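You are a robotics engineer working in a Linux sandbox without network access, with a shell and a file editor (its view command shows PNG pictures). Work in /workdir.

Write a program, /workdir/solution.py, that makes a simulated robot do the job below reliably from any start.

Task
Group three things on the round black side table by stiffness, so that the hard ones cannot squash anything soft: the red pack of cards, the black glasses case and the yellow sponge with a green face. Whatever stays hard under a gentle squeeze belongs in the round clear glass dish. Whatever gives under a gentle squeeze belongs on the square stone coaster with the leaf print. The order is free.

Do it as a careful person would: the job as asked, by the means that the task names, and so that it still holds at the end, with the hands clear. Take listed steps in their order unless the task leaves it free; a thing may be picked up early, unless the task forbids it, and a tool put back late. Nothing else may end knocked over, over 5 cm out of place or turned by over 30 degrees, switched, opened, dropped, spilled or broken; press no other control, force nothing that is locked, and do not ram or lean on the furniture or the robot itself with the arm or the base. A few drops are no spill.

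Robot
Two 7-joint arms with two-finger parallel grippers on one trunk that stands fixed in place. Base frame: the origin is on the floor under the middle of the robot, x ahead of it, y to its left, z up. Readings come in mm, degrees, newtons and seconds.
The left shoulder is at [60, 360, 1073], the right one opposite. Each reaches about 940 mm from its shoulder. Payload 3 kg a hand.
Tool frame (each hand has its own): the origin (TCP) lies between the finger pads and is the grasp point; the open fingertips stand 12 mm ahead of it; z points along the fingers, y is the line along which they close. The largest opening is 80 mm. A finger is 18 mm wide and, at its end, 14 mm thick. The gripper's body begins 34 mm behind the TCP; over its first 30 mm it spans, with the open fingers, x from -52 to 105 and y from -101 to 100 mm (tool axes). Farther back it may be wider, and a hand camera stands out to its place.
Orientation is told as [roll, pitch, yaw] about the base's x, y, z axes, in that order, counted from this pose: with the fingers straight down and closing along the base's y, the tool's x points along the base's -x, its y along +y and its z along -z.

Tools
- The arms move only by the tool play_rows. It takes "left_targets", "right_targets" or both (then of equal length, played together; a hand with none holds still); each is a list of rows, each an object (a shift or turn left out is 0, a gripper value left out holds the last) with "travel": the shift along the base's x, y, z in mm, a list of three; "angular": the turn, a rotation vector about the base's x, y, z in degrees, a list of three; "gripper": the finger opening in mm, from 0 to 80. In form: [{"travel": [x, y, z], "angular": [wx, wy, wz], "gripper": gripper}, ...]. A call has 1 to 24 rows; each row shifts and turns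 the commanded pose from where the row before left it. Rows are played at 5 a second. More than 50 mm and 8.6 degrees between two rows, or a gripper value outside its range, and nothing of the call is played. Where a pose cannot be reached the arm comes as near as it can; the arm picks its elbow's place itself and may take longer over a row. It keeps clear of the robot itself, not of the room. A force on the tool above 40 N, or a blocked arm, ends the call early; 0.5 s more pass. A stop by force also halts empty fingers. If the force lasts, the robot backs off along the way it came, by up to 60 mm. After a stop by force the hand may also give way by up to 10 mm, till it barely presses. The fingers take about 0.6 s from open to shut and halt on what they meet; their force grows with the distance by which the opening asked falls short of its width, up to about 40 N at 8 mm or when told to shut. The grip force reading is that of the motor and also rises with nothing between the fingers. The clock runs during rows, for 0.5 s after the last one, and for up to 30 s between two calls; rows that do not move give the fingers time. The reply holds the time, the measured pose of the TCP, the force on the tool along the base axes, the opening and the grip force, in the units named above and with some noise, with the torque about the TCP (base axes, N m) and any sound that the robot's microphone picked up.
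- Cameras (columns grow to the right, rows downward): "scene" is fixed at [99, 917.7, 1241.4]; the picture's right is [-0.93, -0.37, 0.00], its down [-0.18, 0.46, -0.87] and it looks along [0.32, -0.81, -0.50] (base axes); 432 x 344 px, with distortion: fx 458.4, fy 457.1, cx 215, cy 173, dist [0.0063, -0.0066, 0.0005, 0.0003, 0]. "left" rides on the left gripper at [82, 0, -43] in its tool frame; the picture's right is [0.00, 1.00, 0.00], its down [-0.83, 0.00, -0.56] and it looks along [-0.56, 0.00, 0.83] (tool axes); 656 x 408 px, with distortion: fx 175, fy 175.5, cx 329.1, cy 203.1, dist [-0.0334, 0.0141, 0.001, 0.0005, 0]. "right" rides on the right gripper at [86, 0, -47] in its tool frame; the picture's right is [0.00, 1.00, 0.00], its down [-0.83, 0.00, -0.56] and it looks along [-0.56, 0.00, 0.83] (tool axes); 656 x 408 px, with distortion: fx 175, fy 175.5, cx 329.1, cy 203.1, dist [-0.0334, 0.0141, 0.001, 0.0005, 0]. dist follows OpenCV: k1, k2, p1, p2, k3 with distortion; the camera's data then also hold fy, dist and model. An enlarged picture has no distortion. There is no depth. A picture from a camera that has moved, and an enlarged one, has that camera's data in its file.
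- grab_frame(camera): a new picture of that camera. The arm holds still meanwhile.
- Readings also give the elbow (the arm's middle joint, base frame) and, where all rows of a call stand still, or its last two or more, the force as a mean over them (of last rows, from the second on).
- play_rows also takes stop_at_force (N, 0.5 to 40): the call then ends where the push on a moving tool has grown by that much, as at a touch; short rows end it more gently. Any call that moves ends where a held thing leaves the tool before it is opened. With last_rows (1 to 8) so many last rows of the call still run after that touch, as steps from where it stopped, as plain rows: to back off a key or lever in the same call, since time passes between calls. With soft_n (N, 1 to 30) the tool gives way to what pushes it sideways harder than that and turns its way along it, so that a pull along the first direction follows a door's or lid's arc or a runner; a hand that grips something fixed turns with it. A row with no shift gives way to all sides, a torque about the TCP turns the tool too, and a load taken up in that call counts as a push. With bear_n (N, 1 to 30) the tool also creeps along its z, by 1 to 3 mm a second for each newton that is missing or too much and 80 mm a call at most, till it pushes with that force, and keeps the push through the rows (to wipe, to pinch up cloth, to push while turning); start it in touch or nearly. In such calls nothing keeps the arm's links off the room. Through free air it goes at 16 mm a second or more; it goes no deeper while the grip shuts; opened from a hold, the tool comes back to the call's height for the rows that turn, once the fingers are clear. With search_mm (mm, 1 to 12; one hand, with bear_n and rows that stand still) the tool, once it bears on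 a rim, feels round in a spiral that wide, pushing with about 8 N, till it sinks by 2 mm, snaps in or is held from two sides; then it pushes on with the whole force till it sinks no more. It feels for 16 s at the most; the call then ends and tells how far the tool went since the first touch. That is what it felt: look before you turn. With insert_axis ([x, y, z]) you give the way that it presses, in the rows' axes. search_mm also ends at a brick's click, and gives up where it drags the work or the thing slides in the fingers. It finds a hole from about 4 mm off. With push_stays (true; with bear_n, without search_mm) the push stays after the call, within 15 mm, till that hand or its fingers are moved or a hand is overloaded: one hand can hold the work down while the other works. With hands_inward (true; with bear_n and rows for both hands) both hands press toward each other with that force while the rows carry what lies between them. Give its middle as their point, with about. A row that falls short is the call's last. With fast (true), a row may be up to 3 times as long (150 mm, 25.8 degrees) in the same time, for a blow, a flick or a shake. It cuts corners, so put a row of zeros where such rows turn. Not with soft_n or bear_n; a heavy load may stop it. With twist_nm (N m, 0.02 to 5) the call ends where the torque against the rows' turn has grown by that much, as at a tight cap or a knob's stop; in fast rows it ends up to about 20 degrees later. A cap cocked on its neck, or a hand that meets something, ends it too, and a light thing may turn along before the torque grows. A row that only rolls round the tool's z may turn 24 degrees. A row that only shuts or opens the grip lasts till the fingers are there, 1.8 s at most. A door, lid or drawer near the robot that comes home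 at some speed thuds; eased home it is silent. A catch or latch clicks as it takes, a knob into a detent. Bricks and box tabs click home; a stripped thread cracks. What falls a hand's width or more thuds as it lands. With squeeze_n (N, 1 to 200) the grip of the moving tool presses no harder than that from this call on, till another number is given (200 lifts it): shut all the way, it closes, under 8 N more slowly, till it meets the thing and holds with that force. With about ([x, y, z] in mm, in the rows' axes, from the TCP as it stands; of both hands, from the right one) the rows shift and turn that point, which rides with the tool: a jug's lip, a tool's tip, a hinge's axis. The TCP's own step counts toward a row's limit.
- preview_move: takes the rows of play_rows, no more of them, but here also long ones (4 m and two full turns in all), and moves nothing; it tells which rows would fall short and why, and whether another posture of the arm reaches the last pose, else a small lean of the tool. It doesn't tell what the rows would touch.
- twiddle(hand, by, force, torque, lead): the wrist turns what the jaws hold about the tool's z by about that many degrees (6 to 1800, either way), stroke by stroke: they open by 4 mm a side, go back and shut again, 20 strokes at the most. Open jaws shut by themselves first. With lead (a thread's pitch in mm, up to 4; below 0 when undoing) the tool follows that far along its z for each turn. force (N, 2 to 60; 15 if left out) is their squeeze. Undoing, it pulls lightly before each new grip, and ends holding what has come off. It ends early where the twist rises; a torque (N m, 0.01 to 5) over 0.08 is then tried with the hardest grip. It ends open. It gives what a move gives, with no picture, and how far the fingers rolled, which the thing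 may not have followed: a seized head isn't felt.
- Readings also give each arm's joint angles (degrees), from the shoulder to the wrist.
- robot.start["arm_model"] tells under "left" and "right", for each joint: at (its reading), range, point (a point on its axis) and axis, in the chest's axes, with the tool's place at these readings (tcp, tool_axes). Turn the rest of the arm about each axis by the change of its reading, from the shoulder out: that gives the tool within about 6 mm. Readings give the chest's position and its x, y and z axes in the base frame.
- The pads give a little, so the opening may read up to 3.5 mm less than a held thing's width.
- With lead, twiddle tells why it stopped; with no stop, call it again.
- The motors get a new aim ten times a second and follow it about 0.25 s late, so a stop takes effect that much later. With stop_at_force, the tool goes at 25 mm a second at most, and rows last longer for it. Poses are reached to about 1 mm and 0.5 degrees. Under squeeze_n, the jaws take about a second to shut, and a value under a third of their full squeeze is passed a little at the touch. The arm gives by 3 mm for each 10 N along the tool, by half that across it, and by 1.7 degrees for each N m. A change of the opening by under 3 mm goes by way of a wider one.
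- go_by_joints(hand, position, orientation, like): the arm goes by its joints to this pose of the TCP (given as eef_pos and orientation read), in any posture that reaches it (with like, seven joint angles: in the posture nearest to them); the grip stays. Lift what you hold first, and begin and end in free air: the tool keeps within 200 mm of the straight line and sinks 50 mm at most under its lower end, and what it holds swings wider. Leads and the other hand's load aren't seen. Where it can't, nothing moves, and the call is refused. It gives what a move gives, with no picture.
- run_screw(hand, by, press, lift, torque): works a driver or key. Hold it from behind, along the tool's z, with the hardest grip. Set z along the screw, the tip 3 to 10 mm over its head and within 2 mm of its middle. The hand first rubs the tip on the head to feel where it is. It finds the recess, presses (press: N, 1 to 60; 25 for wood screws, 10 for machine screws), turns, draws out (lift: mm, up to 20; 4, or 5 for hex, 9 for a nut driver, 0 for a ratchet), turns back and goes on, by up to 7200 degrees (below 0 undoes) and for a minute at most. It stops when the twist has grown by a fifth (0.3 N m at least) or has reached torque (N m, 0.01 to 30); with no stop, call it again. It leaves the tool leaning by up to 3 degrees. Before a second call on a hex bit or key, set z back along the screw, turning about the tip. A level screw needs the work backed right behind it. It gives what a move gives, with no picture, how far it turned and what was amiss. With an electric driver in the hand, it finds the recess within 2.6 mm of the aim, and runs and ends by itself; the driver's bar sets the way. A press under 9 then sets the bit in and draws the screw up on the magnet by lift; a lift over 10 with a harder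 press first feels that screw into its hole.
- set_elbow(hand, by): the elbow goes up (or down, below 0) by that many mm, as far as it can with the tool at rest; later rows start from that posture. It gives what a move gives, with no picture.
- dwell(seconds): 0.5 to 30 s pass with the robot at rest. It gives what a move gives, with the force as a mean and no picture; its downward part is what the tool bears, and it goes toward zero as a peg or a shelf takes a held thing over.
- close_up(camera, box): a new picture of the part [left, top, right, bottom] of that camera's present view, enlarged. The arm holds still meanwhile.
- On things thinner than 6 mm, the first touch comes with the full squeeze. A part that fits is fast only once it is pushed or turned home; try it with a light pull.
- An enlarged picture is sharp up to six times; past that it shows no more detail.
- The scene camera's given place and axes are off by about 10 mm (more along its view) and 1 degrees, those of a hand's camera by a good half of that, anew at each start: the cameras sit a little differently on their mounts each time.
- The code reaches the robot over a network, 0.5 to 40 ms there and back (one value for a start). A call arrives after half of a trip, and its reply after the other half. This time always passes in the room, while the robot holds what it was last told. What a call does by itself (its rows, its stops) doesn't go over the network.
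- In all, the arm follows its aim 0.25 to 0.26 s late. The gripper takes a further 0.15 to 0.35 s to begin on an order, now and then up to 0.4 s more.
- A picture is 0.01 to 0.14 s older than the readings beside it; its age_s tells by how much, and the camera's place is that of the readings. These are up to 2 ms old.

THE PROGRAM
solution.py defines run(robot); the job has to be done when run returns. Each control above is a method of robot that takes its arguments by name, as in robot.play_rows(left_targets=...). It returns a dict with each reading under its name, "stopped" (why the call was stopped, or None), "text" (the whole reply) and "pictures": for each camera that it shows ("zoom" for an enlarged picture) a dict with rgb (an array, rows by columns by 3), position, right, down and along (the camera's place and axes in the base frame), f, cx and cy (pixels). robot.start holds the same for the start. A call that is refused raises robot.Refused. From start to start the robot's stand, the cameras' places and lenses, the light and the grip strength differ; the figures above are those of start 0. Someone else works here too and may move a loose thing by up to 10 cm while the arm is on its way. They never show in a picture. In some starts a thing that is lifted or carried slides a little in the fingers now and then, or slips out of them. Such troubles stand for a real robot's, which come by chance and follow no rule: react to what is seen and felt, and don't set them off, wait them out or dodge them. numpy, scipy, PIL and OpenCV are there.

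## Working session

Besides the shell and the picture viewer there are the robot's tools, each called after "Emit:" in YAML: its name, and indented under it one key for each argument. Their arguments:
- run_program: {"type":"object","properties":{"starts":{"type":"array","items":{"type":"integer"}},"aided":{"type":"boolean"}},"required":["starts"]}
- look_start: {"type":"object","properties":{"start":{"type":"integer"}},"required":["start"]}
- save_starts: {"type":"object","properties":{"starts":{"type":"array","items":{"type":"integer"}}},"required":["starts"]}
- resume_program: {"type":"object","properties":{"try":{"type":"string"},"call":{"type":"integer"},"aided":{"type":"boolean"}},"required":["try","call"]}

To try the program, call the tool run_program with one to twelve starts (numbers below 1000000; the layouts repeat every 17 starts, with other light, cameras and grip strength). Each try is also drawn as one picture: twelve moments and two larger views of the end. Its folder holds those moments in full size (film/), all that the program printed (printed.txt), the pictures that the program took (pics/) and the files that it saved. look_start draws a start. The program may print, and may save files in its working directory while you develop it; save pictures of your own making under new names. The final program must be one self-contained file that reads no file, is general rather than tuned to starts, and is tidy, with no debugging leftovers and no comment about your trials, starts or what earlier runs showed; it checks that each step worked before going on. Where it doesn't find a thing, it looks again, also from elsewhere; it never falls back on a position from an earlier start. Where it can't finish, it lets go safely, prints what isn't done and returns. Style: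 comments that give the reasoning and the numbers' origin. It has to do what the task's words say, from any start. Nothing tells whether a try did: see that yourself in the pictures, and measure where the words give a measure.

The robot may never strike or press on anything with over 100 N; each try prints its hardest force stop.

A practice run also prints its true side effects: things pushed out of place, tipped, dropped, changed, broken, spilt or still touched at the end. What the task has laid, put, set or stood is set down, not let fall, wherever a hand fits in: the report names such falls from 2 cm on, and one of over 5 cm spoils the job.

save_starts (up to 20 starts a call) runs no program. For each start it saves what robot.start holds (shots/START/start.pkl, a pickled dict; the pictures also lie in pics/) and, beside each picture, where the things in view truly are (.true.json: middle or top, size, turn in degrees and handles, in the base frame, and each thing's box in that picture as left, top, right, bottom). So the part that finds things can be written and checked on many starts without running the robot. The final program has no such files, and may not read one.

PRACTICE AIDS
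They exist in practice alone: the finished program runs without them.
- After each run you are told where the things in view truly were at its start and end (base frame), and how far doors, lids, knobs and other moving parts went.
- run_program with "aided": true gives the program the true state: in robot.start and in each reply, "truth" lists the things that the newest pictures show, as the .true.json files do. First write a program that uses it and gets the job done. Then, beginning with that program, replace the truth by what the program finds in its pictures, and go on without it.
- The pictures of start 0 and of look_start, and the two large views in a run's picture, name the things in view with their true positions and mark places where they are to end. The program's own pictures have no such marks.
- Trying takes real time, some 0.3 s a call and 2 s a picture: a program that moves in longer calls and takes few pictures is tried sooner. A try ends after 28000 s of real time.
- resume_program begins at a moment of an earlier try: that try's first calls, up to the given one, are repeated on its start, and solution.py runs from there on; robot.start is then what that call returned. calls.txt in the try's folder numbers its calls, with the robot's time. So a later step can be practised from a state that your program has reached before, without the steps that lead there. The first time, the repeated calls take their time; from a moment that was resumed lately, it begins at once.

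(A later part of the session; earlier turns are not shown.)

Emit:
run_program:
  starts: [100,101,102,103,104,105,106,107,108,109,110,111]

```text
start 100: the program ran to its end; ended at 216 s after 108 calls; force stops 0; side effects: none; picture: runs/027_start100/film.png
truly, at the start (base frame, mm): sponge middle [544.0, 94.0, 557.0]; stone coaster middle [535.0, -76.0, 540.0], turned -163.0 degrees; pack of cards middle [654.0, -95.0, 544.0], turned -45.0 degrees; glass dish middle [544.0, 94.0, 557.0], turned -160.0 degrees; glasses case middle [718.0, 32.0, 555.0], turned -105.0 degrees
truly, at the end (base frame, mm): sponge middle [536.0, -76.0, 561.0]; stone coaster middle [535.0, -76.0, 540.0], turned -163.0 degrees; pack of cards middle [572.0, 72.0, 556.0], turned -41.0 degrees; glass dish middle [545.0, 92.0, 557.0], turned -159.0 degrees; glasses case middle [522.0, 114.0, 568.0], turned -131.0 degrees
The sponge gives: 60 mm at 2 N, 50 mm at 8 N.
The pack of cards stays hard: 66 mm at 2 N, 66 mm at 8 N.
The glasses case stays hard: 64 mm at 2 N, 63 mm at 8 N.
Done: the sponge was set down in its place, the stone coaster.
Done: the pack of cards was set down in its place, the glass dish.
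Done: the glasses case was set down in its place, the glass dish.

start 101: the program ran to its end; ended at 259 s after 132 calls; force stops 0; side effects: none; picture: runs/027_start101/film.png
truly, at the start (base frame, mm): sponge middle [544.0, 94.0, 557.0]; stone coaster middle [535.0, -76.0, 540.0], turned -163.0 degrees; pack of cards middle [654.0, -95.0, 544.0], turned -45.0 degrees; glass dish middle [544.0, 94.0, 557.0], turned -160.0 degrees; glasses case middle [718.0, 32.0, 555.0], turned -105.0 degrees
truly, at the end (base frame, mm): sponge middle [534.0, -77.0, 561.0]; stone coaster middle [535.0, -76.0, 540.0], turned -163.0 degrees; pack of cards middle [568.0, 64.0, 557.0], turned -51.0 degrees; glass dish middle [547.0, 92.0, 557.0], turned -161.0 degrees; glasses case middle [529.0, 116.0, 568.0], turned -141.0 degrees
The sponge gives: 62 mm at 2 N, 50 mm at 8 N.
The pack of cards stays hard: 66 mm at 2 N, 66 mm at 8 N.
The pack of cards needs another try: it slipped out of the fingers.
The glasses case stays hard: 64 mm at 2 N, 63 mm at 8 N.
Done: the sponge was set down in its place, the stone coaster.
Done: the pack of cards was set down in its place, the glass dish.
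Done: the glasses case was set down in its place, the glass dish.

start 102: the program ran to its end; ended at 221 s after 106 calls; force stops 0; side effects: none; picture: runs/027_start102/film.png
truly, at the start (base frame, mm): sponge middle [473.0, 94.0, 557.0]; stone coaster middle [465.0, -76.0, 540.0], turned -163.0 degrees; pack of cards middle [583.0, -95.0, 544.0], turned -45.0 degrees; glass dish middle [473.0, 94.0, 557.0], turned -160.0 degrees; glasses case middle [647.0, 32.0, 555.0], turned -105.0 degrees
truly, at the end (base frame, mm): sponge middle [461.0, -77.0, 561.0]; stone coaster middle [465.0, -76.0, 540.0], turned -163.0 degrees; pack of cards middle [451.0, 122.0, 557.0], turned -49.0 degrees; glass dish middle [472.0, 94.0, 557.0], turned -160.0 degrees; glasses case middle [488.0, 77.0, 569.0], turned -139.0 degrees
The sponge gives: 62 mm at 2 N, 50 mm at 8 N.
The pack of cards stays hard: 66 mm at 2 N, 66 mm at 8 N.
The glasses case stays hard: 72 mm at 2 N, 71 mm at 8 N.
Done: the sponge was set down in its place, the stone coaster.
Done: the pack of cards was set down in its place, the glass dish.
Done: the glasses case was set down in its place, the glass dish.

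start 103: the program ran to its end; ended at 214 s after 104 calls; force stops 0; side effects: pack of cards was let fall 3 cm into its place; picture: runs/027_start103/film.png
truly, at the start (base frame, mm): sponge middle [508.0, 129.0, 557.0]; stone coaster middle [500.0, -40.0, 540.0], turned -163.0 degrees; pack of cards middle [619.0, -60.0, 544.0], turned -45.0 degrees; glass dish middle [508.0, 129.0, 557.0], turned -160.0 degrees; glasses case middle [682.0, 67.0, 555.0], turned -105.0 degrees
truly, at the end (base frame, mm): sponge middle [502.0, -40.0, 561.0]; stone coaster middle [500.0, -40.0, 540.0], turned -163.0 degrees; pack of cards middle [526.0, 83.0, 570.0], turned -30.0 degrees; glass dish middle [508.0, 129.0, 557.0], turned -160.0 degrees; glasses case middle [500.0, 146.0, 569.0], turned 34.0 degrees
The sponge gives: 62 mm at 2 N, 51 mm at 8 N.
The pack of cards stays hard: 66 mm at 2 N, 66 mm at 8 N.
The pack of cards needs another try: it slipped out of the fingers.
The glasses case stays hard: 72 mm at 2 N, 72 mm at 8 N.
Done: the sponge was set down in its place, the stone coaster.
Done: the pack of cards slipped, but lies well in its place, the glass dish.
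Done: the glasses case was set down in its place, the glass dish.

start 104: the program ran to its end; ended at 221 s after 106 calls; force stops 0; side effects: none; picture: runs/027_start104/film.png
truly, at the start (base frame, mm): sponge middle [544.0, 94.0, 557.0]; stone coaster middle [535.0, -76.0, 540.0], turned -163.0 degrees; pack of cards middle [654.0, -95.0, 544.0], turned -45.0 degrees; glass dish middle [544.0, 94.0, 557.0], turned -160.0 degrees; glasses case middle [718.0, 32.0, 555.0], turned -105.0 degrees
truly, at the end (base frame, mm): sponge middle [535.0, -76.0, 561.0]; stone coaster middle [535.0, -76.0, 540.0], turned -163.0 degrees; pack of cards middle [574.0, 76.0, 557.0], turned -30.0 degrees; glass dish middle [544.0, 94.0, 557.0], turned -160.0 degrees; glasses case middle [521.0, 108.0, 570.0], turned -120.0 degrees
The sponge gives: 58 mm at 2 N, 42 mm at 11 N.
The pack of cards stays hard: 66 mm at 2 N, 66 mm at 8 N.
The glasses case stays hard: 72 mm at 2 N, 71 mm at 8 N.
Done: the sponge was set down in its place, the stone coaster.
Done: the pack of cards was set down in its place, the glass dish.
Done: the glasses case was set down in its place, the glass dish.

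start 105: the program ran to its end; ended at 215 s after 107 calls; force stops 0; side effects: none; picture: runs/027_start105/film.png
truly, at the start (base frame, mm): sponge middle [473.0, 94.0, 557.0]; stone coaster middle [465.0, -76.0, 540.0], turned -163.0 degrees; pack of cards middle [583.0, -95.0, 544.0], turned -45.0 degrees; glass dish middle [473.0, 94.0, 557.0], turned -160.0 degrees; glasses case middle [647.0, 32.0, 555.0], turned -105.0 degrees
truly, at the end (base frame, mm): sponge middle [465.0, -75.0, 561.0]; stone coaster middle [465.0, -76.0, 540.0], turned -163.0 degrees; pack of cards middle [499.0, 75.0, 557.0], turned -40.0 degrees; glass dish middle [472.0, 96.0, 557.0], turned -160.0 degrees; glasses case middle [452.0, 113.0, 569.0], turned -130.0 degrees
The sponge gives: 62 mm at 2 N, 51 mm at 8 N.
The pack of cards stays hard: 66 mm at 2 N, 66 mm at 8 N.
The glasses case stays hard: 72 mm at 2 N, 72 mm at 8 N.
Done: the sponge was set down in its place, the stone coaster.
Done: the pack of cards was set down in its place, the glass dish.
Done: the glasses case was set down in its place, the glass dish.

start 106: the program ran to its end; ended at 215 s after 105 calls; force stops 0; side effects: none; picture: runs/027_start106/film.png
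truly, at the start (base frame, mm): sponge middle [508.0, 129.0, 557.0]; stone coaster middle [500.0, -40.0, 540.0], turned -163.0 degrees; pack of cards middle [619.0, -60.0, 544.0], turned -45.0 degrees; glass dish middle [508.0, 129.0, 557.0], turned -160.0 degrees; glasses case middle [682.0, 67.0, 555.0], turned -105.0 degrees
truly, at the end (base frame, mm): sponge middle [500.0, -42.0, 561.0]; stone coaster middle [500.0, -40.0, 540.0], turned -163.0 degrees; pack of cards middle [481.0, 150.0, 556.0], turned -41.0 degrees; glass dish middle [508.0, 130.0, 557.0], turned -160.0 degrees; glasses case middle [529.0, 113.0, 570.0], turned -130.0 degrees
The sponge gives: 61 mm at 2 N, 46 mm at 8 N.
The pack of cards stays hard: 66 mm at 2 N, 66 mm at 8 N.
The glasses case stays hard: 72 mm at 2 N, 71 mm at 8 N.
Done: the sponge was set down in its place, the stone coaster.
Done: the pack of cards was set down in its place, the glass dish.
Done: the glasses case was set down in its place, the glass dish.

start 107: the program ran to its end; ended at 226 s after 106 calls; force stops 0; side effects: none; picture: runs/027_start107/film.png
truly, at the start (base frame, mm): sponge middle [544.0, 94.0, 557.0]; stone coaster middle [535.0, -76.0, 540.0], turned -163.0 degrees; pack of cards middle [654.0, -95.0, 544.0], turned -45.0 degrees; glass dish middle [544.0, 94.0, 557.0], turned -160.0 degrees; glasses case middle [718.0, 32.0, 555.0], turned -105.0 degrees
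truly, at the end (base frame, mm): sponge middle [535.0, -76.0, 561.0]; stone coaster middle [535.0, -76.0, 540.0], turned -163.0 degrees; pack of cards middle [524.0, 121.0, 558.0], turned -50.0 degrees; glass dish middle [547.0, 92.0, 557.0], turned -160.0 degrees; glasses case middle [556.0, 79.0, 569.0], turned -140.0 degrees
The sponge gives: 62 mm at 2 N, 50 mm at 8 N.
The pack of cards stays hard: 66 mm at 2 N, 66 mm at 8 N.
The glasses case stays hard: 63 mm at 2 N, 63 mm at 8 N.
Done: the sponge was set down in its place, the stone coaster.
Done: the pack of cards was set down in its place, the glass dish.
Done: the glasses case was set down in its place, the glass dish.

start 108: the program ran to its end; ended at 214 s after 105 calls; force stops 0; side effects: none; picture: runs/027_start108/film.png
truly, at the start (base frame, mm): sponge middle [473.0, 94.0, 557.0]; stone coaster middle [465.0, -76.0, 540.0], turned -163.0 degrees; pack of cards middle [583.0, -95.0, 544.0], turned -45.0 degrees; glass dish middle [473.0, 94.0, 557.0], turned -160.0 degrees; glasses case middle [647.0, 32.0, 555.0], turned -105.0 degrees
truly, at the end (base frame, mm): sponge middle [463.0, -76.0, 561.0]; stone coaster middle [465.0, -76.0, 540.0], turned -163.0 degrees; pack of cards middle [446.0, 115.0, 556.0], turned -41.0 degrees; glass dish middle [472.0, 94.0, 557.0], turned -160.0 degrees; glasses case middle [494.0, 77.0, 570.0], turned -130.0 degrees
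The sponge gives: 62 mm at 2 N, 48 mm at 8 N.
The pack of cards stays hard: 66 mm at 2 N, 66 mm at 8 N.
The glasses case stays hard: 72 mm at 2 N, 72 mm at 8 N.
Done: the sponge was set down in its place, the stone coaster.
Done: the pack of cards was set down in its place, the glass dish.
Done: the glasses case was set down in its place, the glass dish.

start 109: the program ran to its end; ended at 213 s after 105 calls; force stops 0; side effects: none; picture: runs/027_start109/film.png
truly, at the start (base frame, mm): sponge middle [508.0, 129.0, 557.0]; stone coaster middle [500.0, -40.0, 540.0], turned -163.0 degrees; pack of cards middle [619.0, -60.0, 544.0], turned -45.0 degrees; glass dish middle [508.0, 129.0, 557.0], turned -160.0 degrees; glasses case middle [682.0, 67.0, 555.0], turned -105.0 degrees
truly, at the end (base frame, mm): sponge middle [500.0, -39.0, 561.0]; stone coaster middle [500.0, -40.0, 540.0], turned -163.0 degrees; pack of cards middle [483.0, 149.0, 556.0], turned -42.0 degrees; glass dish middle [508.0, 129.0, 557.0], turned -160.0 degrees; glasses case middle [528.0, 113.0, 570.0], turned -130.0 degrees
The sponge gives: 60 mm at 2 N, 47 mm at 8 N.
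The pack of cards stays hard: 66 mm at 2 N, 66 mm at 8 N.
The glasses case stays hard: 72 mm at 2 N, 71 mm at 8 N.
Done: the sponge was set down in its place, the stone coaster.
Done: the pack of cards was set down in its place, the glass dish.
Done: the glasses case was set down in its place, the glass dish.

start 110: the program ran to its end; ended at 214 s after 107 calls; force stops 0; side effects: none; picture: runs/027_start110/film.png
truly, at the start (base frame, mm): sponge middle [544.0, 94.0, 557.0]; stone coaster middle [535.0, -76.0, 540.0], turned -163.0 degrees; pack of cards middle [654.0, -95.0, 544.0], turned -45.0 degrees; glass dish middle [544.0, 94.0, 557.0], turned -160.0 degrees; glasses case middle [718.0, 32.0, 555.0], turned -105.0 degrees
truly, at the end (base frame, mm): sponge middle [532.0, -78.0, 561.0]; stone coaster middle [535.0, -76.0, 540.0], turned -163.0 degrees; pack of cards middle [517.0, 115.0, 558.0], turned -40.0 degrees; glass dish middle [546.0, 94.0, 557.0], turned -160.0 degrees; glasses case middle [559.0, 82.0, 569.0], turned -131.0 degrees
The sponge gives: 62 mm at 2 N, 48 mm at 8 N.
The pack of cards stays hard: 66 mm at 2 N, 66 mm at 8 N.
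The glasses case stays hard: 64 mm at 2 N, 63 mm at 8 N.
Done: the sponge was set down in its place, the stone coaster.
Done: the pack of cards was set down in its place, the glass dish.
Done: the glasses case was set down in its place, the glass dish.

start 111: the program ran to its end; ended at 216 s after 106 calls; force stops 0; side effects: none; picture: runs/027_start111/film.png
truly, at the start (base frame, mm): sponge middle [508.0, 129.0, 557.0]; stone coaster middle [500.0, -40.0, 540.0], turned -163.0 degrees; pack of cards middle [619.0, -60.0, 544.0], turned -45.0 degrees; glass dish middle [508.0, 129.0, 557.0], turned -160.0 degrees; glasses case middle [682.0, 67.0, 555.0], turned -105.0 degrees
truly, at the end (base frame, mm): sponge middle [501.0, -39.0, 561.0]; stone coaster middle [500.0, -40.0, 540.0], turned -163.0 degrees; pack of cards middle [531.0, 101.0, 558.0], turned -49.0 degrees; glass dish middle [508.0, 129.0, 557.0], turned -160.0 degrees; glasses case middle [492.0, 150.0, 569.0], turned -139.0 degrees
The sponge gives: 60 mm at 2 N, 47 mm at 8 N.
The pack of cards stays hard: 66 mm at 2 N, 66 mm at 8 N.
The glasses case stays hard: 72 mm at 2 N, 72 mm at 8 N.
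Done: the sponge was set down in its place, the stone coaster.
Done: the pack of cards was set down in its place, the glass dish.
Done: the glasses case was set down in its place, the glass dish.
```

```bash
cd /workdir && cp solution.py solution_027.py; ls runs/027_start103/pics | tail -12; cat > tm0.py <<'E'
import sys,glob,cv2,numpy as np
rows=[]
for r in sys.argv[1:]:
    fs=sorted(glob.glob(f'runs/{r}/pics/*zoom*.png'))[-3:]
    row=[]
    for f in fs:
        im=cv2.imread(f); im=(255*(im/255)**.7).astype(np.uint8); k=min(500/im.shape[1],400/im.shape[0]); im=cv2.resize(im,None,fx=k,fy=k,interpolation=cv2.INTER_AREA)
        c=np.zeros((400,500,3),np.uint8); c[:im.shape[0],:im.shape[1]]=im[:400,:500]; cv2.putText(c,r,(5,18),0,.6,(0,255,255),2); row.append(c)
    rows.append(np.hstack(row))
cv2.imwrite('v/a.png',np.vstack(rows))
E
python tm0.py 027_start103 027_start100; tail -50 runs/027_start103/calls.txt | cut -c1-150 | head -12
```

```text
096_zoom.json
096_zoom.png
100_zoom.json
100_zoom.png
112_zoom.json
112_zoom.png
122_zoom.json
122_zoom.png
124_zoom.json
124_zoom.png
126_zoom.json
126_zoom.png
55 125.4 s play_rows
56 128.5 s play_rows
57 131.6 s play_rows
58 133.3 s play_rows
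59 135.0 s play_rows
60 136.3 s play_rows
61 138.1 s play_rows
62 139.4 s play_rows
63 142.4 s play_rows
64 144.5 s play_rows
65 145.2 s play_rows
66 146.3 s play_rows
```

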